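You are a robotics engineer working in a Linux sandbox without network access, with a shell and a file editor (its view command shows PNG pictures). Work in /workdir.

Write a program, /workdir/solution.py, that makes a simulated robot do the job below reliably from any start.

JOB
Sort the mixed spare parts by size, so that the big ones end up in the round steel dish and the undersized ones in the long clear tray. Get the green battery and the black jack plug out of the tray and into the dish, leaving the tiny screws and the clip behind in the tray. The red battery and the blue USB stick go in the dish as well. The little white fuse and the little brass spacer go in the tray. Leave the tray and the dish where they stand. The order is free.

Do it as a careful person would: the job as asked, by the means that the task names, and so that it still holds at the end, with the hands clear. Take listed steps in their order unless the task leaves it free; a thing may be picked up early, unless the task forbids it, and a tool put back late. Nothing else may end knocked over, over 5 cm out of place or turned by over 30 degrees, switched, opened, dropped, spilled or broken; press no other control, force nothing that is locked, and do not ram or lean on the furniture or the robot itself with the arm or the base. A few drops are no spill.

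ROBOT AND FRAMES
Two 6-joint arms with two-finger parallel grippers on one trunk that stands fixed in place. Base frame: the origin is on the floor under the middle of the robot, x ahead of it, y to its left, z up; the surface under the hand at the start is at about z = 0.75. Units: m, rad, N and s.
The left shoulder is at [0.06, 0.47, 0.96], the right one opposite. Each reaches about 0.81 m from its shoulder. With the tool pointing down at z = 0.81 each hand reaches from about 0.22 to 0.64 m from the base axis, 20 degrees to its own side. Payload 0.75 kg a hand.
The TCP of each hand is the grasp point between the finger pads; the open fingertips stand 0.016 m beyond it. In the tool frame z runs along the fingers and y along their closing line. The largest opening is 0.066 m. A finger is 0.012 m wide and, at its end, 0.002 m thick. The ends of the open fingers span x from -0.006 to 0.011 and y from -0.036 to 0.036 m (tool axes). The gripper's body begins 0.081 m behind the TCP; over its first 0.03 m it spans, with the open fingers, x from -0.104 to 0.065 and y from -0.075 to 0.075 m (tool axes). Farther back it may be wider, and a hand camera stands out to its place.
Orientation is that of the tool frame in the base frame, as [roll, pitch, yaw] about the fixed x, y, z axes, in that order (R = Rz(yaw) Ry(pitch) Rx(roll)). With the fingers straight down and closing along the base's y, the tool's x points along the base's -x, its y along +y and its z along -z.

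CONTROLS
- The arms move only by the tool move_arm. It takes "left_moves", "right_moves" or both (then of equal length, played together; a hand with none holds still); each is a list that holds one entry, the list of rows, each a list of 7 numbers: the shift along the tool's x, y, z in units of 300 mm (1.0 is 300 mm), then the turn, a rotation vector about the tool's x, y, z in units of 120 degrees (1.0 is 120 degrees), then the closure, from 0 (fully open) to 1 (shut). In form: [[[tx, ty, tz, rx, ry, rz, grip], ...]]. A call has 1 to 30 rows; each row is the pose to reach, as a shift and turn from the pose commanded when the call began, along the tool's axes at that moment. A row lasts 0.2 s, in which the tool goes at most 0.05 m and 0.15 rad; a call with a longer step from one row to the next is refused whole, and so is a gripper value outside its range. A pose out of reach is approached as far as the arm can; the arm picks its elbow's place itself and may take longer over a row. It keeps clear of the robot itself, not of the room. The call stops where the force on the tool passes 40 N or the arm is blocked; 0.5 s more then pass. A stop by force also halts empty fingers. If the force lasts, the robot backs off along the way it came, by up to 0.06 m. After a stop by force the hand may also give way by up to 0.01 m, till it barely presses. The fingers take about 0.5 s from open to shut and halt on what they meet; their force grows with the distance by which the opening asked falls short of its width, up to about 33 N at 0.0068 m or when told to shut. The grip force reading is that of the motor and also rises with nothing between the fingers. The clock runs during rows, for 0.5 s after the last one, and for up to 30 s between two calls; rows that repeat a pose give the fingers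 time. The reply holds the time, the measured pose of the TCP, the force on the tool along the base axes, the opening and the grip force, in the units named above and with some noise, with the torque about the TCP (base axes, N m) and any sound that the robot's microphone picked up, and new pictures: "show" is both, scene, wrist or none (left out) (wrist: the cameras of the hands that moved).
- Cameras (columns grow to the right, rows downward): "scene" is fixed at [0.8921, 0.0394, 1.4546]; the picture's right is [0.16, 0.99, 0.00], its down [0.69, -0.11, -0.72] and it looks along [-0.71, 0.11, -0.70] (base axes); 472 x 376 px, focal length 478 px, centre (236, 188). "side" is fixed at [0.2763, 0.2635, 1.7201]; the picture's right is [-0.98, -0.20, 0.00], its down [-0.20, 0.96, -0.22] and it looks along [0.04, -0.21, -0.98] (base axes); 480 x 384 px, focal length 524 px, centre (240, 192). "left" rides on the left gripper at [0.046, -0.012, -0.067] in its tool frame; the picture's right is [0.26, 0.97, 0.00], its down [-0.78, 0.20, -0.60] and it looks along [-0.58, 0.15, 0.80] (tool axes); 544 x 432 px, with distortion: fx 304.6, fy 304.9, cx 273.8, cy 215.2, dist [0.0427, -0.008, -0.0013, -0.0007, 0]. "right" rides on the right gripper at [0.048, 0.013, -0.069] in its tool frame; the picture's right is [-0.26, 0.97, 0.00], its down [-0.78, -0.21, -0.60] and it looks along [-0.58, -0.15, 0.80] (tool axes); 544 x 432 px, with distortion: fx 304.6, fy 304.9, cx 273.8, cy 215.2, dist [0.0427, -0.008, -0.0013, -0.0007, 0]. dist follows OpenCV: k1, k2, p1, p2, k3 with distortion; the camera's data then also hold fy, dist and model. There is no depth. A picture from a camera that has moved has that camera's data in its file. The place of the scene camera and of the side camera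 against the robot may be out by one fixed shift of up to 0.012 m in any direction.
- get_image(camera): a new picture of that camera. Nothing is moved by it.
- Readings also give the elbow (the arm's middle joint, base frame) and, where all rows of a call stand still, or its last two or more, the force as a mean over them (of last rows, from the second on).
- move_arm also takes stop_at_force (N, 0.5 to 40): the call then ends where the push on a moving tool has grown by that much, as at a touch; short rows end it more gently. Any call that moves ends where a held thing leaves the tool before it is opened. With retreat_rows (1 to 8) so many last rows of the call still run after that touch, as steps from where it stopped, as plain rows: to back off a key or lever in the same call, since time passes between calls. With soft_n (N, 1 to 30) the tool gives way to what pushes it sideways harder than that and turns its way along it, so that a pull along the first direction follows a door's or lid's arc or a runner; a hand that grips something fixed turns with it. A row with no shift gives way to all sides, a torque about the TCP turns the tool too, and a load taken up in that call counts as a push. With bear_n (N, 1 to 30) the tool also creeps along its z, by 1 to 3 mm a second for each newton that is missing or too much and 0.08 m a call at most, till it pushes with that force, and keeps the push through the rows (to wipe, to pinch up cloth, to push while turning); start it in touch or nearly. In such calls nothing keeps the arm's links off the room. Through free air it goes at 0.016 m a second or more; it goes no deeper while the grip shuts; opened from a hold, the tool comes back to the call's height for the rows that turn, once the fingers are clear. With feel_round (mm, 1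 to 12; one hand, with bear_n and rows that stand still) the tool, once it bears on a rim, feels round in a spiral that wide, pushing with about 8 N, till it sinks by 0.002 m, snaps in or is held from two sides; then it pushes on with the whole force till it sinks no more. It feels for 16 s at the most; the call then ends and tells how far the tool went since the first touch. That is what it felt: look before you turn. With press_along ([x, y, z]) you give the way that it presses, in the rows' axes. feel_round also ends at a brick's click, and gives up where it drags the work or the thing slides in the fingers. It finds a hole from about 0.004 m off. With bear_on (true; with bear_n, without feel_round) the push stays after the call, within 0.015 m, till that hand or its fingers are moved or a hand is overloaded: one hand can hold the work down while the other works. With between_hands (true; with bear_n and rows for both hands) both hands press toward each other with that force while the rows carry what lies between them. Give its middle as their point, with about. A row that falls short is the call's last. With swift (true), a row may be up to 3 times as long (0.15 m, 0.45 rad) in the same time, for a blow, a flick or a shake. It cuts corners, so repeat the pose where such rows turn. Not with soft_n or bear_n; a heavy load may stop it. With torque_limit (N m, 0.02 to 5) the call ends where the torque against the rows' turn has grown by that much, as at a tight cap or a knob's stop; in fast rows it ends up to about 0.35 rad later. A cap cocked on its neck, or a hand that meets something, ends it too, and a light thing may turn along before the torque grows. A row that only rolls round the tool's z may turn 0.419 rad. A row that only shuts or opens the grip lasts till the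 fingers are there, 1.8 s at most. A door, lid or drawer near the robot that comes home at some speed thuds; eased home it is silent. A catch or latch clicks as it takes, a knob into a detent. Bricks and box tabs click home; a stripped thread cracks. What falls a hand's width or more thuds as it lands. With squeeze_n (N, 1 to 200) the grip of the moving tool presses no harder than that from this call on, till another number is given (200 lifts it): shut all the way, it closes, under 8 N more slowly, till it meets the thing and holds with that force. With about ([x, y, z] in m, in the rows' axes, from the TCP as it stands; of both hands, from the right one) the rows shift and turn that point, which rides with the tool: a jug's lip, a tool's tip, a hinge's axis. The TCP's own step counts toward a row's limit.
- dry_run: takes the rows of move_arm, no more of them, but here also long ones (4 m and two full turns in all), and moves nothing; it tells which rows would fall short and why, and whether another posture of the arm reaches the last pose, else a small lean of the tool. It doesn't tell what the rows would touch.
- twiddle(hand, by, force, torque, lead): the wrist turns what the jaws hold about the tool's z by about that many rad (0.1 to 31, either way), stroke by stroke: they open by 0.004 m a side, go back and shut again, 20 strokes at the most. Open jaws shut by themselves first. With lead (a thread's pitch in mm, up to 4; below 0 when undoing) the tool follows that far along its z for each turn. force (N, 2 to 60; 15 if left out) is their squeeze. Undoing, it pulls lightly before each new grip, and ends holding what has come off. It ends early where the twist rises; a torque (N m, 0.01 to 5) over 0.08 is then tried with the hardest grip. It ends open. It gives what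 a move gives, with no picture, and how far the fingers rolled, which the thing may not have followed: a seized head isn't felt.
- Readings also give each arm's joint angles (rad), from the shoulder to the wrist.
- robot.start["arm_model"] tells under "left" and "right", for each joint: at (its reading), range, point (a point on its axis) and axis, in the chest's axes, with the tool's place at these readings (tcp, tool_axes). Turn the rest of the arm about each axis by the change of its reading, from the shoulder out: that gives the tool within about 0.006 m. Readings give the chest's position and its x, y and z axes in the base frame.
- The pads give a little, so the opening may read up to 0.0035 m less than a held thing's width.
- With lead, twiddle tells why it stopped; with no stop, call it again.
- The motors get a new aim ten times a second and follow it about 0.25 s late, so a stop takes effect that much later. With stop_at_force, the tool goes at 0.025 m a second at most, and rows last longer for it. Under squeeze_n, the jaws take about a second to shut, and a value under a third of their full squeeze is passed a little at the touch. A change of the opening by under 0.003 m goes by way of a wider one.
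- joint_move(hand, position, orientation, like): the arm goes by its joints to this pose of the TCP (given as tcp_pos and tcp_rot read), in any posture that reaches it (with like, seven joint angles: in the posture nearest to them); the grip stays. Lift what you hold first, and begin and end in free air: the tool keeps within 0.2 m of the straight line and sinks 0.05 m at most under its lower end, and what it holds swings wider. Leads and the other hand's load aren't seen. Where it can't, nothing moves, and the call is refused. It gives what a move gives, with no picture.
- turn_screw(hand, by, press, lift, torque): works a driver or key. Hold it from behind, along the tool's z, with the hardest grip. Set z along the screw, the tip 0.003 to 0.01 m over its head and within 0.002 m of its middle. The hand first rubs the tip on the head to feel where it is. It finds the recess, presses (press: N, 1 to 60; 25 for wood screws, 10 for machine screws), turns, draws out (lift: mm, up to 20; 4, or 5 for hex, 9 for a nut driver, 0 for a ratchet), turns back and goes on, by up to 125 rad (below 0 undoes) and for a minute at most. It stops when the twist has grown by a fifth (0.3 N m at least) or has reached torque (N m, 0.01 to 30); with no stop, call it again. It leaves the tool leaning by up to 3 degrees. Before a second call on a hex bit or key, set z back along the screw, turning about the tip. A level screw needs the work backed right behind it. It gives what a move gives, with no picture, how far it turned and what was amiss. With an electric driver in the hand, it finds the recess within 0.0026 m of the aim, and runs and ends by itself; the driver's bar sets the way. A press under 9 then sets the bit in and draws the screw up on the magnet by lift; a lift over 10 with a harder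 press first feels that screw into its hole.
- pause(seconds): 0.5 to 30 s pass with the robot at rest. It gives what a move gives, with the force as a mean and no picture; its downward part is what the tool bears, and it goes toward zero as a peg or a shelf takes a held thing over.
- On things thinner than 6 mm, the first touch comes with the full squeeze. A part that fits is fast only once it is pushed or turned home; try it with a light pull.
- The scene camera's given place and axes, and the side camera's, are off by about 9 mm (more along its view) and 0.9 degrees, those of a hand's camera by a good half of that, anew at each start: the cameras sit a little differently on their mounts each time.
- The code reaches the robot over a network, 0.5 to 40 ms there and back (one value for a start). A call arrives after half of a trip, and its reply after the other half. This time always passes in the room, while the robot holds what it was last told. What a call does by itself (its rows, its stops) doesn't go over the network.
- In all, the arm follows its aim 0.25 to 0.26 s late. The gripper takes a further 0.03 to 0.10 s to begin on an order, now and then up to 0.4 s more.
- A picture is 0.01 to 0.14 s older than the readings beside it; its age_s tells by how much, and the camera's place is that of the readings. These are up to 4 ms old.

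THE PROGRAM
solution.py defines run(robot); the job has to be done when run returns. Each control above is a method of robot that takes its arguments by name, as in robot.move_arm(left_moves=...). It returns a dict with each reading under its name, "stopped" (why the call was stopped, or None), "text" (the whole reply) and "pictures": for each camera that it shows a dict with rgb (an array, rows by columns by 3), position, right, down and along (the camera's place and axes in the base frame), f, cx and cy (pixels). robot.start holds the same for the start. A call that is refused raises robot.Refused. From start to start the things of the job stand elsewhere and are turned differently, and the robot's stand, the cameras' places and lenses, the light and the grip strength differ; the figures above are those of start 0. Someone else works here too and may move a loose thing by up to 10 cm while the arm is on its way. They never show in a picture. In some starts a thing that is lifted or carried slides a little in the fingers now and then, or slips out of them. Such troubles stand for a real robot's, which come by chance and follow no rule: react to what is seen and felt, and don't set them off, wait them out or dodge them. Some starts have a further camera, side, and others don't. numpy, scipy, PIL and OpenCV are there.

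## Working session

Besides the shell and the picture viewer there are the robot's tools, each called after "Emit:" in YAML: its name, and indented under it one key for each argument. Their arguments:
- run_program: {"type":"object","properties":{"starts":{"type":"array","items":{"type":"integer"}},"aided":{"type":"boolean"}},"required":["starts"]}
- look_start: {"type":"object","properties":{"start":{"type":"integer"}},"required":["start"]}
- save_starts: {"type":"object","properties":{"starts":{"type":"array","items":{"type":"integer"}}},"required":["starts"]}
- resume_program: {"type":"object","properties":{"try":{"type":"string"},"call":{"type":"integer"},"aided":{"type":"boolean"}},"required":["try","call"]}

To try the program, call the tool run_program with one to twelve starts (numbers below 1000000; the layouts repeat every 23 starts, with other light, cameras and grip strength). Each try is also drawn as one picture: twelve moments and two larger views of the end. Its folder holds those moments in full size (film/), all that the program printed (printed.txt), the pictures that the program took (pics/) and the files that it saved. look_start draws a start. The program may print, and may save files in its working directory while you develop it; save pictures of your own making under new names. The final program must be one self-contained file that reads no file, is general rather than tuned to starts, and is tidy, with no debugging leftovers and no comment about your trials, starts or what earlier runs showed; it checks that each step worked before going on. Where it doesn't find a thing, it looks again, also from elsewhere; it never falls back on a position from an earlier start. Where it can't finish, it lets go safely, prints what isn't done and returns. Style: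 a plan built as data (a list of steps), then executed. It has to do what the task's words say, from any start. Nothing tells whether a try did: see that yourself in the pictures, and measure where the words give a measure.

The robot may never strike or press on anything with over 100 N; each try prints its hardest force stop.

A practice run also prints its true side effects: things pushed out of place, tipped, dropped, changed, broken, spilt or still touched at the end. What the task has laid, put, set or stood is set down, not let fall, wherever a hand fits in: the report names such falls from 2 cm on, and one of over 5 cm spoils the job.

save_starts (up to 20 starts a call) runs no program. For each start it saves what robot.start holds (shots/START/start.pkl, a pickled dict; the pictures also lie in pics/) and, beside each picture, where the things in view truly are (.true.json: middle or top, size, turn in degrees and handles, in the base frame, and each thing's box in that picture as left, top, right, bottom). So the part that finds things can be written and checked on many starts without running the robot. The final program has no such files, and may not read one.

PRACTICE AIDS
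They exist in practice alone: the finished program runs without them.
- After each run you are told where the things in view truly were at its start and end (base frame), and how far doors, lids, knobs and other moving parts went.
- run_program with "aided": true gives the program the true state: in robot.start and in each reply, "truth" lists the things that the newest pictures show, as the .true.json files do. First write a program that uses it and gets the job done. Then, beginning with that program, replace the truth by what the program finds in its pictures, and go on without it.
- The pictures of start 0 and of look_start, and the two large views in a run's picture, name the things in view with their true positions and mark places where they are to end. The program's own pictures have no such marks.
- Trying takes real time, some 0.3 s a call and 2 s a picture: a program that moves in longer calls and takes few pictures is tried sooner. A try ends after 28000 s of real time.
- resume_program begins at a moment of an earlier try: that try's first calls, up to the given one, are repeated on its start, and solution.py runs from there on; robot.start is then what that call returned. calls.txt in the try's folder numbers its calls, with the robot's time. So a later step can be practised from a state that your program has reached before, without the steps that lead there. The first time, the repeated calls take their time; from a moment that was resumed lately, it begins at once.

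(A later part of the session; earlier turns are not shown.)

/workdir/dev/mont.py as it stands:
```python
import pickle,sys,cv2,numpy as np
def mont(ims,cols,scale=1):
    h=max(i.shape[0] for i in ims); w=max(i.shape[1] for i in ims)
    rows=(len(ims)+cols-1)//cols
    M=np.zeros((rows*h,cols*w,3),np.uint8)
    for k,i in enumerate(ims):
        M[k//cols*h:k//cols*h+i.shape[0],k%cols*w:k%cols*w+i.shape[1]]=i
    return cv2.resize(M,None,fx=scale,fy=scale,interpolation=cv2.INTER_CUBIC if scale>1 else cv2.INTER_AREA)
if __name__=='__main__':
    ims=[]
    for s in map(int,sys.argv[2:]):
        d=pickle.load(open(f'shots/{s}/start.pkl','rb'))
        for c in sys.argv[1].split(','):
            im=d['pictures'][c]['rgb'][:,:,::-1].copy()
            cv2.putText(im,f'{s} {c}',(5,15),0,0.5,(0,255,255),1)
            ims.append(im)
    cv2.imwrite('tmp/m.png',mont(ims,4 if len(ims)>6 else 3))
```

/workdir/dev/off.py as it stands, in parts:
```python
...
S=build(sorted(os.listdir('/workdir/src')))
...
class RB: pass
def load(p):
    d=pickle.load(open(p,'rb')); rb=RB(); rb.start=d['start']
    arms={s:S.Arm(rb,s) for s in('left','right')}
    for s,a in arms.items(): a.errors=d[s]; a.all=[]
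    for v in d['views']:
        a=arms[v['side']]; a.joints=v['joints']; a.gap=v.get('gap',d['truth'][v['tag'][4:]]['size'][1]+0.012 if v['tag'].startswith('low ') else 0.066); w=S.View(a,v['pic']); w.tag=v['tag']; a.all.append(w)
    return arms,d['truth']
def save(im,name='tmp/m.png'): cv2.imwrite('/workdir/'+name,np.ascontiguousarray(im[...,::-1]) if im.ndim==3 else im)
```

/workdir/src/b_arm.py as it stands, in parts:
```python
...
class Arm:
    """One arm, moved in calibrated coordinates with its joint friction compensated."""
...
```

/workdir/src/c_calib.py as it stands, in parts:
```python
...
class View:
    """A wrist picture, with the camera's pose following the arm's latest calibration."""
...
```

```bash
cd /workdir && cat src/c_calib.py src/d_find.py
```

```text
# ---------------------------------------------------------------- pictures and calibration

class Grid:
    """A rectangle of the table as an image: rows run along x, columns along y."""

    def __init__(self, centre, half, pitch):
        self.pitch = pitch
        self.corner = np.asarray(centre[:2]) - half
        self.shape = tuple(np.round(2 * np.broadcast_to(half, 2) / pitch).astype(int) + 1)
        self.xy = self.place(np.moveaxis(np.indices(self.shape), 0, -1))

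    def place(self, cell):
        return self.corner + self.pitch * np.asarray(cell)


# Corners of a hull round one finger, in the tool frame with y counted from the finger's pad.
FINGER = np.array([[-3, -0.5, 17], [10, -0.5, 17], [10, 3, 17], [-26, -1, -85], [-26, 40, -85],
                   [26, -1, -55], [29, 30, -55]]) / 1000


class View:
    """A wrist picture, with the camera's pose following the arm's latest calibration."""

    def __init__(self, arm, picture):
        self.arm, self.joints, self.gap = arm, arm.joints, arm.gap
        self.lens = np.array([[picture["f"], 0, picture["cx"]],
                              [0, picture.get("fy", picture["f"]), picture["cy"]], [0, 0, 1]])
        distortion = np.array(picture.get("dist", [0.0] * 5), float)
        self.rgb = cv2.undistort(np.ascontiguousarray(picture["rgb"]), self.lens, distortion)
        self.inside = cv2.undistort(np.ones(self.rgb.shape[:2], np.float32), self.lens, distortion)
        self.wood = wood_mask(self.rgb)

    def colours(self):
        """Logarithmic colour: red over green (warm), green over blue (yellow) and green (light)."""
        smooth = cv2.GaussianBlur(self.rgb.astype(np.float32), (0, 0), 0.7)
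        red, green, blue = np.moveaxis(np.log(smooth + 4), -1, 0)
        return red - green, green - blue, green

    def unhidden(self):
        """Which pixels show the scene rather than the fingers or the picture's border."""
        mask = (self.inside > 0.99).astype(np.uint8)
        tool = np.linalg.inv(self.pose) @ self.arm.true_tool(self.joints, self.arm.errors)
        for side in (-1, 1):
            corners = (FINGER + [0, self.gap / 2, 0]) * [1, side, 1] @ tool[:3, :3].T + tool[:3, 3]
            pixels = mapped(self.lens, corners[:, :2] / np.maximum(corners[:, 2:], 0.003))
            cv2.fillConvexPoly(mask, cv2.convexHull(pixels.round().astype(np.int32)), 0)
        return cv2.erode(mask, np.ones((5, 5), np.uint8), borderValue=0).astype(np.float32)

    @property
    def pose(self):
        return self.arm.true_camera(self.joints, self.arm.errors)

    def homography(self, z=TABLE, pose=None):
        """From (x, y, 1) on the level plane at height z to pixels."""
        pose = self.pose if pose is None else pose
        return self.lens @ pose[:3, :3].T @ np.c_[np.eye(3)[:, :2], [0, 0, z] - pose[:3, 3]]

    def from_above(self, image, grid, z=TABLE):
        """An image of this view, as seen straight down on the plane at height z."""
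        cells = np.array([[0, grid.pitch, grid.corner[0]], [grid.pitch, 0, grid.corner[1]], [0, 0, 1]])
        return cv2.warpPerspective(image, self.homography(z) @ cells, grid.shape[::-1],
                                   flags=cv2.INTER_LINEAR | cv2.WARP_INVERSE_MAP)

    def coarseness(self, xy):
        """The length that a pixel covers at places on the table; infinite behind the camera."""
        pose = self.pose
        offset, height = xy - pose[:2, 3], pose[2, 3] - TABLE
        depth = offset @ pose[:2, 2] - height * pose[2, 2]
        size = ((offset ** 2).sum(-1) + height ** 2) / height / self.lens[0, 0]
        return np.where(depth > 0.02, size, np.inf)


def mapped(homography, points):
    points = np.asarray(points) @ homography[:, :2].T + homography[:, 2]
    return points[..., :2] / points[..., 2:]


def wood_mask(rgb):
    red, green, blue = np.moveaxis(np.log(cv2.GaussianBlur(rgb, (0, 0), 1) + np.float32(2)), -1, 0)
    warm, yellow = red - green, green - blue
    wood = (warm > 0.08) & (warm < 0.95) & (yellow > 0.2) & (red > 4.4)
    return cv2.erode(wood.astype(np.uint8), np.ones((7, 7), np.uint8), borderValue=0)


def masked_blur(image, mask, sigma):
    weight = cv2.GaussianBlur(mask, (0, 0), sigma) + 1e-6
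    if image.ndim > mask.ndim:
        mask, weight = mask[..., None], weight[..., None]
    return cv2.GaussianBlur(image * mask, (0, 0), sigma) / weight


def grain(view, grid):
    """The fine pattern of the bare wood seen from above, and where it is valid."""
    shade = view.from_above(np.log(view.rgb[..., 1] + np.float32(10)), grid)
    valid = view.from_above(view.wood.astype(np.float32), grid) > 0.99
    valid = (valid & (view.coarseness(grid.xy) < 0.0014)).astype(np.float32)
    detail = (masked_blur(shade, valid, 1.2) - masked_blur(shade, valid, 5)) * valid
    detail -= 0.7 * cv2.blur(detail, (41, 1))
    return detail * valid / np.sqrt(masked_blur(detail ** 2, valid, 10) + 1e-6), valid


def match_grain(first, second, reach, half=22):
    """Pairs of cells that show the same patch of wood in two grain images."""
    (pattern, valid), (other, other_valid) = first, second
    shared = cv2.blur(valid * other_valid, (2 * half + 1,) * 2, borderType=cv2.BORDER_CONSTANT)
    pairs = []
    for row, column in np.argwhere(shared[::30, ::30] > 0.93) * 30:
        top, left = row - half - reach, column - half - reach
        window = other[max(top, 0):row + half + reach + 1, max(left, 0):column + half + reach + 1]
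        if window.shape != (2 * (half + reach) + 1,) * 2:
            continue
        patch = pattern[row - half:row + half + 1, column - half:column + half + 1]
        score = cv2.matchTemplate(window, patch, cv2.TM_CCOEFF_NORMED)
        i, j = np.unravel_index(score.argmax(), score.shape)
        if score[i, j] > 0.5 and 0 < i < 2 * reach and 0 < j < 2 * reach:
            peak = [(a - c) / (2 * (a + c - 2 * b) - 1e-9)
                    for a, b, c in (score[i - 1:i + 2, j], score[i, j - 1:j + 2])]
            pairs.append([[row, column], [top + half + i + peak[0], left + half + j + peak[1]]])
    return np.reshape(pairs, (-1, 2, 2))


def link_views(view, others, reach):
    """Pixel matches on the table between one view and each of some others."""
    pose = view.pose
    height = pose[2, 3] - TABLE
    grid = Grid(pose[:2, 3] + 0.5 * height * pose[:2, 2], 0.04 + 0.6 * height, 0.0006)
    own, links = grain(view, grid), []
    for other in others:
        places = grid.place(match_grain(own, grain(other, grid), int(reach / grid.pitch)))
        if len(places) >= 3:
            links.append((view, other, mapped(view.homography(), places[:, 0]),
                          mapped(other.homography(), places[:, 1])))
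    return links


def fit_errors(arm):
    """Adjust the arm's errors to its matches; returns how many of them agree."""
    def misfit(errors):
        planes = {view: view.homography(pose=arm.true_camera(view.joints, errors))
                  for view in arm.views}
        return np.concatenate([np.zeros((0, 2))] + [
            mapped(planes[other] @ np.linalg.inv(planes[view]), here) - there
            for view, other, here, there in arm.matches])

    def residuals(errors):
        return np.r_[misfit(errors).ravel() / 1.5, errors / SPREAD]

    for scale in (12, 6, 3, 1.5, 0.8, 0.8):
        base = residuals(arm.errors)
        weights = np.ones(len(base))
        squares = (misfit(arm.errors) ** 2).sum(1)
        weights[:2 * len(squares)] = np.repeat(1 / (1 + squares / scale ** 2), 2)
        jacobian = np.transpose([(residuals(arm.errors + 1e-4 * step) - base) / 1e-4
                                 for step in np.diag(SPREAD)])
        weighted = jacobian.T * weights
        arm.errors = arm.errors - SPREAD * np.linalg.solve(weighted @ jacobian, weighted @ base)
    return int(((misfit(arm.errors) ** 2).sum(1) < 1).sum())


def calibrate(arm, views):
    """Find the arm's errors from a row of overlapping views; returns whether that worked."""
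    arm.views = list(views)
    for reach, depth in ((0.016, 2), (0.006, 4), (0.003, len(views))):
        arm.matches = [link for i, view in enumerate(views)
                       for link in link_views(view, views[max(0, i - depth):i], reach)]
        agreeing = fit_errors(arm)
    return agreeing > 60


def refine(arm, view):
    """Add a view to the calibration, tied to the earlier views taken nearest to it."""
    place = view.pose[:3, 3]
    nearest = sorted(arm.views, key=lambda other: np.linalg.norm(other.pose[:2, 3] - place[:2]))
    arm.matches += link_views(view, nearest[:5], 0.003)
    arm.views.append(view)
    fit_errors(arm)


# ---------------------------------------------------------------- finding things

def ramp(value, none, full):
    return np.clip((value - none) / (full - none), 0, 1)


# A tint rates from 0 to 1 how much each pixel looks like one material.
def green(warm, yellow, light):
    return ramp(warm, 0.05, -0.3) * ramp(yellow, 0.1, 0.35)


def red(warm, yellow, light):
    return ramp(warm - yellow, 0.1, 0.55) * ramp(warm, 0.5, 0.8)


def blue(warm, yellow, light):
    return ramp(yellow, 0.05, -0.2) * ramp(warm, 0, -0.15) * ramp(yellow, -1.0, -0.75)


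def neutral(warm, yellow, light):
    return ramp(np.abs(warm) + np.abs(yellow), 0.58, 0.3)


def black(warm, yellow, light):
    return neutral(warm, yellow, light) * ramp(light, 4.75, 4.4)


def white(warm, yellow, light):
    return neutral(warm, yellow, light) * ramp(light, 4.0, 4.6)


def brass(warm, yellow, light):
    glare = ramp(yellow - 2.5 * warm, 0.03, 0.18) * ramp(yellow, 0.15, 0.27)
    return np.maximum(ramp(yellow - warm, 0.38, 0.65), glare) * ramp(warm, -0.15, -0.05)


def pale_line(warm, yellow, light):
    return ramp(cv2.morphologyEx(warm + yellow, cv2.MORPH_BLACKHAT, np.ones((9, 9))), 0.04, 0.2)


def wooden(warm, yellow, light):
    return ((warm > 0.1) & (np.abs(yellow - warm - 0.2) < 0.25) & (light > 3.9)).astype(np.float32)


@dataclass(frozen=True)
class Thing:
    """How a thing looks from above: a rounded rectangle at some height, with a tint."""
    name: str
    tint: object
    length: float
    width: float
    height: float
    rounding: float = 0.001
    band: tuple = (-1.0, 0.0)  # where the tint lies, as distances outward from the outline
    angle_step: float = 0.13  # of the search


@dataclass(frozen=True)
class Part(Thing):
    extent: float = 0.0  # the length that it needs, metal ends included
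    metal_end: float = 0.0  # how much of a bright metal end to allow for in the grasp
    grasp_height: float = -0.005  # of the fingertips; below zero they sink till they touch


@dataclass(frozen=True)
class Container(Thing):
    wall: tuple = (0.0, 0.0)  # what to keep out of, as distances outward from the outline
    spare: float = 0.0  # the room wanted round a part that is put in
    see_through: bool = False


GREEN_BATTERY = Part("green battery", green, 0.041, 0.014, 0.008,
                     extent=0.051, metal_end=0.010, grasp_height=0.003)
RED_BATTERY = Part("red battery", red, 0.041, 0.014, 0.008,
                   extent=0.051, metal_end=0.010, grasp_height=0.003)
USB_STICK = Part("USB stick", blue, 0.045, 0.018, 0.006, rounding=0.003,
                 extent=0.058, metal_end=0.013, grasp_height=0.0015)
JACK_PLUG = Part("jack plug", black, 0.025, 0.009, 0.005, rounding=0.002,
                 extent=0.055, grasp_height=0.001)
FUSE = Part("fuse", white, 0.019, 0.005, 0.003, extent=0.022)
SPACER = Part("spacer", brass, 0.023, 0.006, 0.003, extent=0.030)
DISH = Container("dish", neutral, 0.119, 0.119, 0.024, rounding=0.0595, band=(-0.007, 0.0),
                 angle_step=np.pi, wall=(-0.010, 0.006), spare=0.001)
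TRAY = Container("tray", pale_line, 0.178, 0.046, 0.014, rounding=0.004, band=(-0.001, 0.001),
                 angle_step=0.025, wall=(-0.003, 0.003), spare=0.007, see_through=True)
FLOOR = 0.001  # of both containers, above the table


@dataclass
class Spot:
    """Where a thing lies, and the direction of its length."""
    thing: Thing
    xy: np.ndarray
    angle: float
    score: float = 0.0

    def local(self, xy):
        """Coordinates along and across the thing."""
        offset = xy - self.xy
        return offset @ heading(self.angle), offset @ heading(self.angle + np.pi / 2)

    def excess(self, xy):
        """How far places lie beyond the straight part of the thing's ends and of its sides."""
        along, across = self.local(xy)
        return (np.abs(along) - self.thing.length / 2 + self.thing.rounding,
                np.abs(across) - self.thing.width / 2 + self.thing.rounding)

    def distance(self, xy):
        """The distance from the outline, negative inside it."""
        ends, sides = self.excess(xy)
        outside = np.hypot(np.maximum(ends, 0), np.maximum(sides, 0))
        return outside + np.minimum(np.maximum(ends, sides), 0) - self.thing.rounding


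def overhead(views, tint, grid, z):
    """The tint as seen from above, each place from the views that saw it best; 0 where unseen."""
    total, weights = np.zeros(grid.shape), np.full(grid.shape, 1e-3)
    for view in views:
        sharpness = 0.001 / view.coarseness(grid.xy)
        weight = view.from_above(view.unhidden(), grid, z) * (sharpness > 0.5) * sharpness ** 4
        if weight.any():
            total += weight * view.from_above(tint(*view.colours()), grid, z)
            weights += weight
    return (total / weights).astype(np.float32)


def contrast(image, pitch, thing, angle):
    """For each cell: the tint on the thing if it lay there, less that on its worst flank."""
    half = pitch * np.ceil((np.abs(heading(angle)) * thing.length
                            + np.abs(heading(angle))[::-1] * thing.width + 0.014) / 2 / pitch)
    spot, xy = Spot(thing, np.zeros(2), angle), Grid((0, 0), half, pitch).xy
    distance, (along, across), (ends, sides) = spot.distance(xy), spot.local(xy), spot.excess(xy)

    def mean_over(inner, outer, where=True):
        zone = where * ramp(np.minimum(distance - inner, outer - distance), -pitch / 2, pitch / 2)
        return cv2.filter2D(image, -1, zone / zone.sum(), borderType=cv2.BORDER_CONSTANT)

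    flanks = [(ends > sides) & (along * sign > 0) for sign in (-1, 1)]
    flanks += [(ends <= sides) & (across * sign > 0) for sign in (-1, 1)]
    edge = thing.band[1]
    return mean_over(*thing.band) - np.max([mean_over(edge + 0.0005, edge + 0.005, flank)
                                            for flank in flanks], axis=0)


def find(thing, views, centre, reach, allowed=None):
    """The best match for a thing within reach of a place, among the places allowed."""
    def scores(centre, reach, pitch, angles):
        grid = Grid(centre, reach + thing.length / 2 + 0.012, pitch)
        image = overhead(views, thing.tint, grid, TABLE + thing.height)
        near = np.linalg.norm(grid.xy - centre, axis=-1) < reach
        return grid, near * np.array([contrast(image, pitch, thing, angle) for angle in angles])

    angles = np.arange(0, np.pi, thing.angle_step)
    grid, score = scores(centre, reach, 0.001 if isinstance(thing, Part) else 0.0015, angles)
    if allowed:
        score *= allowed(grid.xy)
    best, *cell = np.unravel_index(score.argmax(), score.shape)
    if score.max() < 0.1:
        return Spot(thing, grid.place(cell), angles[best], 0.0)
    if len(angles) > 1:
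        angles = angles[best] + thing.angle_step * np.linspace(-1.2, 1.2, 13)
    grid, score = scores(grid.place(cell), 0.005, 0.0005, angles)
    weights = np.maximum(score - 0.85 * score.max(), 0) + 1e-12
    xy = np.tensordot(weights.sum(0), grid.xy, 2) / weights.sum()
    return Spot(thing, xy, weights.sum((1, 2)) @ angles / weights.sum(), score.max())


def middle_of(spot, view):
    """The middle of a whole part, whose metal end is the brighter and greyer one."""
    part = spot.thing
    grid = Grid(spot.xy, part.extent, 0.001)
    metal = overhead([view], white, grid, TABLE + part.height)
    along, across = spot.local(grid.xy)
    ends = (np.abs(np.abs(along) - part.length / 2 - 0.005) < 0.003) & (np.abs(across) < 0.005)
    end = np.sign((metal * np.sign(along))[ends].mean())
    return spot.xy + end * part.metal_end / 2 * heading(spot.angle)
```

```bash
cd /workdir && cat src/e_job.py; cat dev/wrap.py; cat dev/off.py
```

```text
# ---------------------------------------------------------------- the job

@dataclass(frozen=True)
class Step:
    """Bring one part into a container, if possible `lane` to the side of its middle."""
    hand: str
    part: Part
    into: Container
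    lane: float = 0.0


PLAN = [
    Step("right", GREEN_BATTERY, DISH, lane=-0.013),
    Step("right", JACK_PLUG, DISH, lane=-0.032),
    Step("right", FUSE, TRAY),
    Step("right", SPACER, TRAY),
    Step("left", USB_STICK, DISH, lane=0.011),
    Step("left", RED_BATTERY, DISH, lane=0.034),
]

# Places to look from: x, y toward the hand's own side, z, yaw toward the other side, pitch.
SURVEY = [(0.38, 0.20, 0.91, 0.0, -0.45), (0.30, 0.30, 0.91, 0.0, -0.2),
          (0.29, 0.17, 0.91, 0.0, -0.2), (0.27, 0.04, 0.91, 0.3, -0.2),
          (0.27, -0.02, 0.91, 1.1, 0.0), (0.35, 0.00, 0.91, 0.8, 0.1),
          (0.40, 0.08, 0.88, 1.4, 0.0), (0.43, 0.08, 0.91, 0.7, 0.0),
          (0.47, 0.13, 0.91, 0.0, 0.0), (0.49, 0.28, 0.91, 0.0, -0.2),
          (0.41, 0.30, 0.88, -0.7, 0.0), (0.38, 0.22, 0.86, -1.3, -0.3)]
WIDE_SURVEY = [(0.38, 0.38, 0.93, -0.9, -0.2), (0.54, 0.36, 0.93, -0.3, -0.1),
               (0.52, 0.18, 0.93, 0.5, 0.0), (0.45, 0.01, 0.93, 0.8, 0.3),
               (0.34, -0.08, 0.93, 1.2, 0.35), (0.25, -0.04, 0.93, 1.6, 0.1),
               (0.30, 0.10, 0.93, 1.5, -0.2), (0.32, 0.26, 0.93, 1.2, -0.2)]
PARKED = (0.32, 0.45, 0.98, 0.0, 0.0)

CLOSE_LOOK = 0.045  # heights of the fingertips above the table
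OVERVIEW = 0.11
LIFT = 0.036  # just enough to carry a part over the dish's rim
SQUEEZE = 15  # newtons
RELEASE = 0.0025  # how far each finger draws back from a part that is set down
LIKELY, SURE = 0.35, 0.55  # scores of a match
ATTEMPTS = 5


def room(xy, spots):
    """The distance from places to the nearest part, or wall of a container."""
    distances = [np.full(xy.shape[:-1], 1.0)]
    for spot in spots:
        if isinstance(spot.thing, Container):
            inner, outer = spot.thing.wall
            distances.append(np.maximum(inner - spot.distance(xy), spot.distance(xy) - outer))
        else:
            whole = replace(spot.thing, length=spot.thing.extent + spot.thing.metal_end)
            distances.append(replace(spot, thing=whole).distance(xy))
    return np.min(distances, axis=0)


def finger_zone(spot, xy, side, slack):
    """Which places a finger covers when it stands `slack` to one side of a part."""
    along, across = spot.local(xy)
    beyond = side * across - spot.thing.width / 2 - slack
    return (np.abs(along) < 0.007) & (beyond > -0.0005) & (beyond < 0.004)


def choose_grasp(spot, obstacles):
    """The middle and width of the opening with which the fingers fit down beside a part."""
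    xy = Grid(spot.xy, 0.025, 0.001).xy
    free = room(xy, obstacles)
    right, left = (next((slack for slack in (0.005, 0.0035)
                         if free[finger_zone(spot, xy, side, slack)].min() > 0.001), 0.002)
                   for side in (-1, 1))
    middle = spot.xy + (left - right) / 2 * heading(spot.angle + np.pi / 2)
    return middle, spot.thing.width + left + right


def choose_place(step, container, contents, view):
    """The free place in a container that is nearest to the step's lane."""
    grid = Grid(container.xy, container.thing.length / 2 + 0.01, 0.001)
    free = np.where(container.distance(grid.xy) < 0, room(grid.xy, [container] + contents), -0.02)
    if container.thing.see_through:
        seen = overhead([view], wooden, grid, TABLE + FLOOR)
        bare = (seen > 0.5) | (container.distance(grid.xy) > -0.010)
        free = np.minimum(free, grid.pitch * cv2.distanceTransform(bare.astype(np.uint8), cv2.DIST_L2, 5))
    whole = Spot(replace(step.part, length=step.part.extent), np.zeros(2), container.angle)
    xy = Grid(whole.xy, 0.035, grid.pitch).xy
    covered = (whole.distance(xy) < 0) | finger_zone(whole, xy, 1, RELEASE) | finger_zone(whole, xy, -1, RELEASE)
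    fit = cv2.erode(free.astype(np.float32), covered.astype(np.uint8))
    wanted = container.xy + step.lane * heading(container.angle + np.pi / 2)
    merit = np.minimum(fit, container.thing.spare) - 0.05 * np.linalg.norm(grid.xy - wanted, axis=-1)
    return grid.place(np.unravel_index(merit.argmax(), merit.shape))


class Hand(Arm):
    """An arm together with what it has seen. Its places are its own, not the other arm's."""

    def __init__(self, robot, side):
        super().__init__(robot, side)
        self.calibrated = False
        self.recent = []  # views that still show how things lie
        self.containers = {}
        self.taken_from = None  # the stance at which the part now held was grasped

    def station(self, x, y, z, yaw, pitch):
        return stance((x, y * self.sign), z, -yaw * self.sign, pitch)

    def park(self):
        self.rise(TABLE + OVERVIEW, pace=0.02)
        self.move(self.station(*PARKED))

    def survey(self, stations):
        """Look over the bench afresh; the first time, also calibrate."""
        self.rise(TABLE + OVERVIEW, pace=0.02)
        self.recent = []
        for station in stations:
            self.move(self.station(*station))
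            self.recent.append(self.look())
        if not self.calibrated:
            self.calibrated = calibrate(self, self.views + self.recent)
            if not self.calibrated:
                raise Setback("the pictures don't fit together")
        for thing in (DISH, TRAY):
            spot = find(thing, self.recent, self.station(0.4, 0.1, 0, 0, 0)[:2], 0.32)
            if spot.score > LIKELY:
                self.containers[thing] = spot

    def yaws(self, spot):
        """Both yaws along a spot's length, the more outward one first."""
        outward = self.outward(spot.xy)
        yaw = outward + wrap(spot.angle - outward, np.pi)
        return yaw, yaw + np.pi

    def look_at(self, xy, height, yaws):
        """Take a view in which a place shows between the open fingertips."""
        camera = np.linalg.inv(self.true_tool(self.joints, self.errors)) @ self.true_camera(self.joints, self.errors)
        for pitch in np.arange(0, 0.65, 0.05):
            for yaw in yaws:
                at = stance(xy, TABLE, yaw, pitch)
                ray = (tool_pose(at) @ camera)[:3, 3] - at[:3]
                at[:3] += ray * height / ray[2]
                if self.reaches(at):
                    self.move(at)
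                    view = self.look()
                    refine(self, view)
                    return view
        raise Setback("the place is out of reach")

    def inspect(self, thing):
        """Look into a container; returns its spot, the parts in it and the view."""
        if thing not in self.containers:
            self.survey(WIDE_SURVEY if self.recent else SURVEY)
        if thing not in self.containers:
            raise Setback(f"the {thing.name} is not to be seen")
        for _ in range(3):
            expected = self.containers.pop(thing)
            across = replace(expected, angle=expected.angle + np.pi / 2)
            yaws = self.yaws(across) if thing is TRAY else [self.outward(expected.xy)]
            view = self.look_at(expected.xy, OVERVIEW, yaws)
            spot = find(thing, [view], expected.xy, 0.11)
            if spot.score < LIKELY:
                break
            self.containers[thing] = spot
            if np.linalg.norm(spot.xy - expected.xy) < 0.015:
                if thing is DISH:
                    spot.angle = np.arctan2(spot.xy[1] + abs(self.shoulder[1]), spot.xy[0] - self.shoulder[0])
                matches = [find(step.part, [view], spot.xy, thing.length / 2, lambda xy: spot.distance(xy) < -0.005)
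                           for step in PLAN]
                return spot, [match for match in matches if match.score > SURE], view
        raise Setback(f"the {thing.name} is not where it was")

    def locate(self, part):
        """Where a part lies, by the recent views or else by new ones."""
        for stations in (None, SURVEY, WIDE_SURVEY):
            if stations:
                self.survey(stations)
            spot = find(part, self.recent, self.station(0.4, 0.12, 0, 0, 0)[:2], 0.36,
                        lambda xy: room(xy, self.containers.values()) > 0)
            if spot.score > (LIKELY if len(self.recent) > 1 else SURE):
                return spot
        raise Setback(f"the {part.name} is not to be seen")

    def close_look(self, spot):
        """Hover by a part till it is seen where it is expected; returns its spot and neighbours."""
        for _ in range(3):
            view = self.look_at(spot.xy, CLOSE_LOOK, self.yaws(spot))
            seen = find(spot.thing, [view], spot.xy, 0.02)
            if seen.score < SURE - 0.1:
                break
            if np.linalg.norm(seen.xy - spot.xy) < 0.010:
                others = [find(step.part, [view], seen.xy, 0.05) for step in PLAN if step.part is not spot.thing]
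                return replace(seen, xy=middle_of(seen, view)), [other for other in others if other.score > SURE]
            spot = seen
        raise Setback(f"the {spot.thing.name} is not where it was")

    def choose_stances(self, source, target):
        """Stances for grasping and setting down with one pitch, so that the part stays level."""
        for pitch in np.arange(0, 0.66, 0.05):
            options = [[stance(spot.xy, TABLE, yaw, pitch) for yaw in self.yaws(spot)] for spot in (source, target)]
            options = [[at for at in stances if self.reaches(at)] for stances in options]
            if all(options):
                for at, spot in zip((options[0][0], options[1][0]), (source, target)):
                    contained = any(other.distance(spot.xy) < 0 for other in self.containers.values())
                    at[2] += FLOOR * contained + 0.0055 * np.sin(pitch)
                return options[0][0], options[1][0]
        raise Setback(f"the {source.thing.name} is out of reach")

    def check_hold(self, part):
        if not max(0.001, part.width - 0.005) < self.gap < part.width + 0.003:
            raise Setback(f"the {part.name} is not properly held")

    def pick(self, part, at, opening):
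        """Grasp a part; `at` is the stance in which the fingertips would touch down beside it."""
        self.opening = opening
        self.move(raised(at, CLOSE_LOOK - 0.008), pace=0.01)
        self.lower(raised(at, part.grasp_height), at[2] + max(part.grasp_height, 0))
        if self.at[2] > at[2] + max(part.grasp_height, 0) + 0.0035:
            raise Setback(f"a finger landed on something by the {part.name}")
        self.taken_from = self.at
        self.grip(0.0, squeeze_n=SQUEEZE)
        self.check_hold(part)
        self.rise(self.taken_from[2] + LIFT)
        self.check_hold(part)

    def set_down(self, at, early):
        """Carry the held part to a stance and lower it; it may touch down up to `early` above."""
        self.move(raised(at, LIFT))
        self.lower(raised(at, -0.006), at[2])
        if self.at[2] > at[2] + early:
            raise Setback("the part landed on something")

    def let_go(self):
        self.grip(min(self.gap + 2 * RELEASE + 0.0015, FULL_OPENING))
        self.taken_from = None
        self.rise(TABLE + CLOSE_LOOK)
        self.grip(FULL_OPENING)

    def transfer(self, step, container, contents, view):
        spot, neighbours = self.close_look(self.locate(step.part))
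        if container.distance(spot.xy) < -0.005:
            return True
        middle, opening = choose_grasp(spot, neighbours + list(self.containers.values()))
        place = choose_place(step, container, contents, view)
        source, target = self.choose_stances(replace(spot, xy=middle), replace(container, xy=place))
        self.pick(step.part, source, opening)
        self.set_down(raised(target, max(self.taken_from[2] - source[2], 0)), early=0.016)
        self.check_hold(step.part)
        self.let_go()
        return False

    def recover(self):
        """After a setback: put back what is still held, open the hand and look around."""
        self.regain_command()
        if self.taken_from is not None and self.gap > 0.001:
            self.rise(self.taken_from[2] + LIFT)
            self.set_down(self.taken_from, early=LIFT)
            self.let_go()
        self.taken_from = None
        self.rise(TABLE + CLOSE_LOOK)
        self.grip(FULL_OPENING)
        if self.calibrated:
            xy = self.at[:2]
            self.recent = [self.look_at(xy, OVERVIEW + 0.03, [self.outward(xy)])]

    def execute(self, step):
        """Carry out a step unless it is done; returns whether the part is seen in its container."""
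        shaken = False
        for attempt in range(ATTEMPTS + 1):
            try:
                if shaken:
                    self.recover()
                container, contents, view = self.inspect(step.into)
                if any(spot.thing is step.part for spot in contents):
                    return True
                if attempt < ATTEMPTS and self.transfer(step, container, contents, view):
                    return True
                shaken = False
            except (Setback, self.robot.Refused) as setback:
                print(f"{step.part.name}: {setback}")
                shaken = True
        return False


def run(robot):
    hands = {side: Hand(robot, side) for side in ("left", "right")}
    active, done = hands["left"], {}
    for step in PLAN:
        hand = hands[step.hand]
        if hand is not active:
            active.park()
            active = hand
        done[step] = hand.execute(step)
    active.park()
    for step in PLAN:
        if not done[step]:
            print(f"Not done: the {step.part.name} is not in the {step.into.name}.")


# ---- development logging
import pickle as _pk, time as _tm, traceback as _tb
_run = run
def run(robot):
    np.set_printoptions(precision=4, suppress=True, linewidth=200)
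    f = open('dbg.txt', 'w'); out = dict(start=robot.start, views=[]); H = {}; clock = [0]
    def log(*a): print('%6.1f' % clock[0], *a, file=f, flush=True)
    def show(x):
        if isinstance(x, Spot): return '%s(%.4f,%.4f,%.0f°,%.2f)' % (x.thing.name, *x.xy, np.degrees(x.angle), x.score)
        if isinstance(x, Thing): return x.name
        if isinstance(x, Step): return x.part.name
        if isinstance(x, View): return 'view%d' % x.n
        if isinstance(x, (list, tuple)): return '[' + ' '.join(map(show, x)) + ']' if len(x) < 7 else '[%d]' % len(x)
        if isinstance(x, float): return '%.4f' % x
        if isinstance(x, Arm): return x.side
        if callable(x): return 'fn'
        return str(x)
    read0 = Arm.read
    def read(self, reply):
        read0(self, reply); H[self.side] = self; clock[0] = reply.get('clock', clock[0]); self.reply = reply
        extra = [l for l in reply.get('text', '').split('\n') if not l.startswith(('clock', 'left_', 'right_', 'chest')) and 'joints allow' not in l and l.strip()]
        if extra and reply is not robot.start: log('TEXT', ' | '.join(extra)[:400])
        out.setdefault('calls', []).append((clock[0], self.side, getattr(self, 'command', None), self.joints, reply[self.side + '_wrist_force'], self.gap, reply[self.side + '_gripper_force'], reply[self.side + '_ft_torque']))
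    Arm.read = read
    def look(self):
        r = self.robot.get_image(camera=self.side); v = View(self, r['pictures'][self.side]); v.n = len(out['views'])
        out['views'].append(dict(side=self.side, joints=self.joints, gap=self.gap, pic=r['pictures'][self.side], tag='%.0f' % clock[0], errors=self.errors, truth=r.get('truth')))
        return v
    Arm.look = look
    def traced(owner, name, state=False):
        g = owner[name] if isinstance(owner, dict) else getattr(owner, name)
        def w(*a, **k):
            try: r = g(*a, **k)
            except Exception as e: log(name, show(a), 'RAISED', repr(e)[:200]); raise
            log(name, show(a), '->', show(r), ('at %s gap %.4f' % (a[0].at, a[0].gap)) if state else ''); return r
        if isinstance(owner, dict): owner[name] = w
        else: setattr(owner, name, w)
    for n in ('find', 'choose_grasp', 'choose_place', 'calibrate', 'middle_of'): traced(globals(), n)
    for n in ('lower', 'grip', 'rise', 'regain_command'): traced(Arm, n, True)
    for n in ('look_at', 'choose_stances', 'execute', 'recover'): traced(Hand, n)
    move0 = Arm.move
    def move(self, *goals, **k):
        move0(self, *goals, **k); d = self.at - goals[-1]
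        log('   move', goals[-1], 'err', (d[:3] * 1e3).round(1), np.degrees(wrap(d[3:])).round(1), 'lag %.1f gap %.1f' % (self.lag() * 1e3, self.gap * 1e3))
    Arm.move = move
    try: _run(robot)
    except Exception: _tb.print_exc(file=f); raise
    finally:
        for s, h in H.items(): out[s] = h.errors
        _pk.dump(out, open('data.pkl', 'wb')); f.close()
import os; os.environ['OMP_NUM_THREADS']='1'
import pickle,glob,sys,types,numpy as np,cv2
sys.path.insert(0,'/workdir/dev')
from mont import mont
def build(parts):
    m=types.ModuleType('sol'); sys.modules['sol']=m
    src=''.join(open(f'/workdir/src/{p}').read() for p in parts)
    exec(compile(src,'sol','exec'),m.__dict__); return m
S=build(sorted(os.listdir('/workdir/src')))
DATA=sorted(glob.glob('/workdir/runs/00[56]_start*/data.pkl'))
class RB: pass
def load(p):
    d=pickle.load(open(p,'rb')); rb=RB(); rb.start=d['start']
    arms={s:S.Arm(rb,s) for s in('left','right')}
    for s,a in arms.items(): a.errors=d[s]; a.all=[]
    for v in d['views']:
        a=arms[v['side']]; a.joints=v['joints']; a.gap=v.get('gap',d['truth'][v['tag'][4:]]['size'][1]+0.012 if v['tag'].startswith('low ') else 0.066); w=S.View(a,v['pic']); w.tag=v['tag']; a.all.append(w)
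    return arms,d['truth']
def save(im,name='tmp/m.png'): cv2.imwrite('/workdir/'+name,np.ascontiguousarray(im[...,::-1]) if im.ndim==3 else im)
```

```bash
cd /workdir && ls runs/ runs/007_start0 runs/007_start7 && grep -n "tray" runs/007_start7/dbg.txt | cut -c1-220 | head -30
```

```text
runs/:
003_start0
004_start1
004_start15
004_start3
004_start7
005_start2
005_start4
006_start46
006_start47
006_start51
006_start52
006_start54
006_start55
006_start56
006_start58
006_start62
006_start63
006_start67
006_start68
007_start0
007_start7
008_start7
009_start7
010_start7

runs/007_start0:
calls.txt
data.pkl
dbg.txt
film
film.png
pics
printed.txt
solution.py

runs/007_start7:
calls.txt
data.pkl
dbg.txt
film
film.png
pics
printed.txt
solution.py
18:  32.4 find [tray [12] [ 0.4 -0.1] 0.3200] -> tray(0.3757,-0.1228,90°,0.55) 
38:  58.9 choose_grasp [green battery(0.3756,-0.1798,89°,0.74) [fuse(0.3505,-0.1557,90°,0.56) tray(0.3757,-0.1228,90°,0.55) dish(0.3532,0.0788,62°,0.67)]] -> [[ 0.3756 -0.1798] 0.0240] 
92:  94.2 choose_grasp [jack plug(0.3758,-0.1289,90°,0.83) [fuse(0.3506,-0.1597,89°,0.56) tray(0.3757,-0.1228,90°,0.55) dish(0.3534,0.0788,62°,0.74)]] -> [[ 0.3758 -0.1289] 0.0190] 
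154: 140.8 choose_grasp [jack plug(0.3879,0.0651,61°,0.81) [tray(0.3757,-0.1228,90°,0.55) dish(0.3142,0.1208,67°,0.66)]] -> [[0.3879 0.0651] 0.0190] 
216: 183.9 choose_grasp [jack plug(0.3472,0.1122,67°,0.80) [tray(0.3757,-0.1228,90°,0.55) dish(0.2628,0.1508,72°,0.54)]] -> [[0.3472 0.1122] 0.0190] 
249: 210.2 find [tray [view30] [ 0.3757 -0.1228] 0.1100] -> tray(0.3344,-0.1411,89°,0.23) 
266: 240.7 find [tray [8] [ 0.4 -0.1] 0.3200] -> tray(0.3807,-0.1207,89°,0.56) 
269: 252.1 find [tray [view40] [ 0.3807 -0.1207] 0.1100] -> tray(0.3812,-0.1292,89°,0.27) 
286: 282.5 find [tray [8] [ 0.4 -0.1] 0.3200] -> tray(0.3809,-0.1204,89°,0.54) 
289: 293.6 find [tray [view50] [ 0.3809 -0.1204] 0.1100] -> tray(0.3814,-0.1260,89°,0.27) 
306: 324.2 find [tray [8] [ 0.4 -0.1] 0.3200] -> tray(0.3806,-0.1208,89°,0.55) 
309: 336.1 find [tray [view60] [ 0.3806 -0.1208] 0.1100] -> tray(0.3811,-0.1306,89°,0.27) 
326: 367.4 find [tray [8] [ 0.4 -0.1] 0.3200] -> tray(0.3806,-0.1205,89°,0.55) 
329: 377.9 find [tray [view70] [ 0.3806 -0.1205] 0.1100] -> tray(0.3811,-0.1275,89°,0.27) 
346: 408.8 find [tray [8] [ 0.4 -0.1] 0.3200] -> tray(0.3808,-0.1205,89°,0.53) 
349: 420.6 find [tray [view80] [ 0.3808 -0.1205] 0.1100] -> tray(0.3813,-0.1110,89°,0.26) 
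362: 446.4 find [tray [8] [ 0.4 -0.1] 0.3200] -> tray(0.3805,-0.1204,89°,0.57) 
365: 457.9 find [tray [view89] [ 0.3805 -0.1204] 0.1100] -> tray(0.3810,-0.1289,89°,0.28) 
382: 488.5 find [tray [8] [ 0.4 -0.1] 0.3200] -> tray(0.3808,-0.1204,89°,0.52) 
385: 499.3 find [tray [view99] [ 0.3808 -0.1204] 0.1100] -> tray(0.3813,-0.1211,89°,0.27) 
402: 530.6 find [tray [8] [ 0.4 -0.1] 0.3200] -> tray(0.3806,-0.1205,89°,0.58) 
405: 541.6 find [tray [view109] [ 0.3806 -0.1205] 0.1100] -> tray(0.3811,-0.1275,89°,0.28) 
422: 572.8 find [tray [8] [ 0.4 -0.1] 0.3200] -> tray(0.3806,-0.1203,89°,0.57) 
425: 583.8 find [tray [view119] [ 0.3806 -0.1203] 0.1100] -> tray(0.3811,-0.1274,89°,0.28) 
442: 614.7 find [tray [8] [ 0.4 -0.1] 0.3200] -> tray(0.3803,-0.1206,89°,0.56) 
445: 625.6 find [tray [view129] [ 0.3803 -0.1206] 0.1100] -> tray(0.3809,-0.1430,89°,0.26) 
462: 657.0 find [tray [8] [ 0.4 -0.1] 0.3200] -> tray(0.3805,-0.1209,89°,0.58) 
465: 668.0 find [tray [view139] [ 0.3805 -0.1209] 0.1100] -> tray(0.3810,-0.1250,89°,0.27) 
485: 706.6 find [tray [12] [0.4 0.1] 0.3200] -> tray(0.3723,-0.1242,88°,0.36) 
505: 732.9 choose_grasp [USB stick(0.4503,0.2883,39°,0.87) [fuse(0.4447,0.2847,39°,0.72) tray(0.3723,-0.1242,88°,0.36) dish(0.2627,0.1446,72°,0.88)]] -> [[0.4503 0.2883] 0.0280] 
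```

```bash
cd /workdir && cat dev/mont.py dev/t_find.py dev/reach.py; cat shots/7/pics/*scene*.true.json | head -c 3500; ls shots/7 shots/7/pics
```

```text
import pickle,sys,cv2,numpy as np
def mont(ims,cols,scale=1):
    h=max(i.shape[0] for i in ims); w=max(i.shape[1] for i in ims)
    rows=(len(ims)+cols-1)//cols
    M=np.zeros((rows*h,cols*w,3),np.uint8)
    for k,i in enumerate(ims):
        M[k//cols*h:k//cols*h+i.shape[0],k%cols*w:k%cols*w+i.shape[1]]=i
    return cv2.resize(M,None,fx=scale,fy=scale,interpolation=cv2.INTER_CUBIC if scale>1 else cv2.INTER_AREA)
if __name__=='__main__':
    ims=[]
    for s in map(int,sys.argv[2:]):
        d=pickle.load(open(f'shots/{s}/start.pkl','rb'))
        for c in sys.argv[1].split(','):
            im=d['pictures'][c]['rgb'][:,:,::-1].copy()
            cv2.putText(im,f'{s} {c}',(5,15),0,0.5,(0,255,255),1)
            ims.append(im)
    cv2.imwrite('tmp/m.png',mont(ims,4 if len(ims)>6 else 3))
import sys,time; sys.path.insert(0,'dev')
from off import *
K={'aa batteryFalse':S.GREEN_BATTERY,'jack plug':S.JACK_PLUG,'brass spacer':S.SPACER,'ceramic fuse':S.FUSE,'clear screw tray':S.TRAY,'steel parts dish':S.DISH,'aa batteryTrue':S.RED_BATTERY,'usb stick':S.USB_STICK}
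for p in DATA[int(sys.argv[1])::2]:
    arms,T=load(p); out=[p.split('/')[3][9:]]; t0=time.time()
    for s,a in arms.items():
        V=[v for v in a.all if v.tag=='survey']; c=np.array([0.4,0.12*a.sign])
        for k in (list(K)[:6] if s=='right' else list(K)[5:]):
            f=S.find(K[k],V,c,0.3); d=f.xy-T[k]['centre'][:2]
            g=S.find(K[k],V,c,0.3,lambda xy: np.linalg.norm(xy-f.xy,axis=-1)>0.025)
            o='%s %.2f/%.2f %d'%(K[k].name[:4],f.score,g.score,np.linalg.norm(d)*1e3)
            H=[v for v in a.all if v.tag=='hover '+k]
            if H:
                h=S.find(K[k],H,f.xy,0.03); al,ac=f.local(h.xy)
                o+=' h%.2f(%.0f,%.1f,%.0f°)'%(h.score,al*1e3,ac*1e3,np.degrees(S.wrap(h.angle-np.radians(T[k]['yaw']),np.pi)))
            out.append(o)
    print(' | '.join(out),int(time.time()-t0),flush=True)
import sys; sys.path.insert(0,'/workdir/dev')
from off import *
np.set_printoptions(precision=3,suppress=True,linewidth=200)
def margin(a,pose):
    c=a.chain; u,l=np.linalg.norm(c.points[[2,4]]-c.points[[1,2]],axis=1); h=np.linalg.norm(c.tool[:3,3]-c.points[4])
    return u+l-np.linalg.norm(pose[:3,3]-h*pose[:3,2]-a.shoulder)
R=[]
for r in ('008_start7','009_start7'):
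    d=pickle.load(open(f'runs/{r}/data.pkl','rb')); rb=RB(); rb.start=d['start']; a=S.Arm(rb,'right')
    for c in d['calls']:
        if c[1]=='right': R.append((margin(a,a.chain.forward(c[3])[0]),np.linalg.norm(c[4])))
c=a.chain; print(np.linalg.norm(c.points[[2,4]]-c.points[[1,2]],axis=1),np.linalg.norm(c.tool[:3,3]-c.points[4]),a.shoulder,c.limits.T)
import glob
for p in glob.glob('runs/00[34]_start*/log.pkl'):
    L=pickle.load(open(p,'rb'))
    def walk(x):
        if isinstance(x,dict):
            if 'right_wrist_force' in x: yield x
            else:
                for v in x.values(): yield from walk(v)
        elif isinstance(x,(list,tuple)):
            for v in x: yield from walk(v)
    W=list(walk(L)); st=next(w for w in W if 'arm_model' in w); rb=RB(); rb.start=st
    for s in('left','right'):
        a=S.Arm(rb,s)
        for w in W:
            a.read(w); R.append((margin(a,a.chain.forward(a.joints)[0]),np.linalg.norm(w[s+'_wrist_force'])))
R=np.array(R)
for lo,hi in zip([0,.012,.02,.03,.04,.06,.1],[.012,.02,.03,.04,.06,.1,.4]):
    m=(R[:,0]>=lo)&(R[:,0]<hi)
    if m.any(): print(lo,hi,m.sum(),np.percentile(R[m,1],[50,90,100]).round(1))
import json
seen=set()
for n in range(23):
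    T=json.load(open(glob.glob(f'shots/{n}/**/*scene.true.json',recursive=True)[0])); T=T if isinstance(T,list) else T.get('things',T)
    t=next(t for t in T if 'dish' in t['name']); xy=np.array(t['centre'][:2]); k=tuple(xy.round(2))
    if k in seen: continue
    seen.add(k); d=pickle.load(open(f'shots/{n}/start.pkl','rb')); rb=RB(); rb.start=d; a=S.Arm(rb,'right'); b=S.Arm(rb,'left')
    print(n,xy,'%.3f'%np.linalg.norm(xy-a.shoulder[:2]),[next((round(float(p),2) for p in np.arange(0,1.3,0.02) if min(margin(a,S.tool_pose(S.stance(xy,z,a.outward(xy),p))) for z in(0.765,0.79))>m),None) for m in(.014,.025,.03,.035,.04)],'left %.3f'%margin(b,S.tool_pose(S.stance(xy+0.011*S.heading(a.outward(xy)+1.57),0.765,0,0))))
{"time_s": 0.0, "things": [{"name": "usb stick", "centre": [0.451, 0.299, 0.754], "size": [0.058, 0.018, 0.009], "yaw": 41.0, "tilt": 0, "foot_top_z": [0.75, 0.759], "box": [362, 265, 395, 284]}, {"name": "steel parts dish", "centre": [0.355, 0.081, 0.762], "size": [0.12, 0.117, 0.024], "yaw": -156.0, "tilt": 0, "foot_top_z": [0.75, 0.774], "box": [213, 238, 280, 293]}, {"name": "aa battery", "centre": [0.339, 0.24, 0.757], "size": [0.05, 0.014, 0.015], "yaw": 129.0, "tilt": 0, "foot_top_z": [0.75, 0.764], "box": [312, 227, 328, 249]}, {"name": "aa battery", "centre": [0.38, -0.18, 0.759], "size": [0.05, 0.014, 0.015], "yaw": -90.0, "tilt": 0, "foot_top_z": [0.751, 0.766], "box": [89, 318, 121, 337]}, {"name": "jack plug", "centre": [0.38, -0.134, 0.755], "size": [0.04, 0.009, 0.008], "yaw": -90.0, "tilt": 0, "foot_top_z": [0.751, 0.759], "box": [121, 313, 146, 324]}, {"name": "clear screw tray", "centre": [0.38, -0.12, 0.757], "size": [0.18, 0.048, 0.014], "yaw": -90.0, "tilt": 0, "foot_top_z": [0.75, 0.764], "box": [84, 287, 196, 348]}, {"name": "brass spacer",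 "centre": [0.255, -0.143, 0.753], "size": [0.026, 0.006, 0.005], "yaw": -24.0, "tilt": 0, "foot_top_z": [0.75, 0.755], "box": [112, 258, 117, 271]}, {"name": "wide-headed pivot screw", "centre": [0.376, -0.096, 0.753], "size": [0.005, 0.005, 0.006], "yaw": 170.0, "tilt": 70, "foot_top_z": [0.749, 0.757]}, {"name": "steel pivot clip", "centre": [0.387, -0.102, 0.754], "size": [0.022, 0.007, 0.005], "yaw": 34.0, "tilt": 0, "foot_top_z": [0.751, 0.756], "box": [148, 314, 158, 321]}, {"name": "black screw", "centre": [0.367, -0.047, 0.753], "size": [0.004, 0.004, 0.006], "yaw": 107.0, "tilt": 78, "foot_top_z": [0.75, 0.756]}, {"name": "black screw", "centre": [0.371, -0.036, 0.753], "size": [0.004, 0.004, 0.006], "yaw": 127.0, "tilt": 78, "foot_top_z": [0.75, 0.756]}, {"name": "black precision screwdriver", "centre": [0.54, 0.238, 0.754], "size": [0.109, 0.01, 0.01], "yaw": -135.0, "tilt": 23, "foot_top_z": [0.748, 0.761], "box": [344, 313, 410, 340]}, {"name": "orange voltage tester", "centre": [0.554, 0.206, 0.756], "size": [0.135, 0.021, 0.013], "yaw": -146.0, "tilt": 5, "foot_top_z": [0.749, 0.764], "box": [325, 316, 406, 365]}, {"name": "black test lead", "centre": [0.577, -0.253, 0.757], "corners": [[0.707, -0.2, 0.79], [0.577, -0.197, 0.752], [0.509, -0.295, 0.752], [0.611, -0.345, 0.753]], "top_z": 0.79}, {"name": "blue bit driver", "centre": [0.615, 0.188, 0.758], "size": [0.113, 0.017, 0.017], "yaw": -104.0, "tilt": 15, "foot_top_z": [0.747, 0.769], "box": [357, 372, 414, 376]}, {"name": "red test lead", "centre": [0.61, -0.252, 0.76], "corners": [[0.707, -0.23, 0.79], [0.707, -0.23, 0.79], [0.565, -0.243, 0.752], [0.561, -0.287, 0.752]], "top_z": 0.79}]}shots/7:
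pics
start.pkl

shots/7/pics:
000_left.json
000_left.png
000_left.true.json
000_right.json
000_right.png
000_right.true.json
000_scene.json
000_scene.png
000_scene.true.json
000_side.json
000_side.png
000_side.true.json
```

```bash
cd /workdir && cat >> dev/off.py <<'EOF'
def loadrun(p):
    """views of a full run with the errors they had at the time (each view gets its own arm copy)"""
    import copy
    d=pickle.load(open(p if p.endswith('.pkl') else f'/workdir/runs/{p}/data.pkl','rb')); rb=RB(); rb.start=d['start']
    arms={s:S.Arm(rb,s) for s in('left','right')}; V=[]
    for s,a in arms.items(): a.errors=d.get(s,a.errors)
    for v in d['views']:
        a=arms[v['side']]; a.joints=v['joints']; a.gap=v['gap']; w=S.View(a,v['pic']); w.tag=v['tag']; w.truth=v.get('truth'); w.side=v['side']; V.append(w)
    return arms,V,d
EOF
cat > /tmp/v.py <<'EOF'
import sys; sys.path.insert(0,'/workdir/dev')
from off import *
arms,V,d=loadrun('007_start7')
ims=[V[i].rgb for i in (12,13,14,30,40,50)]
save(mont(ims,3))
EOF
python /tmp/v.py
```

```text
(no output)
```

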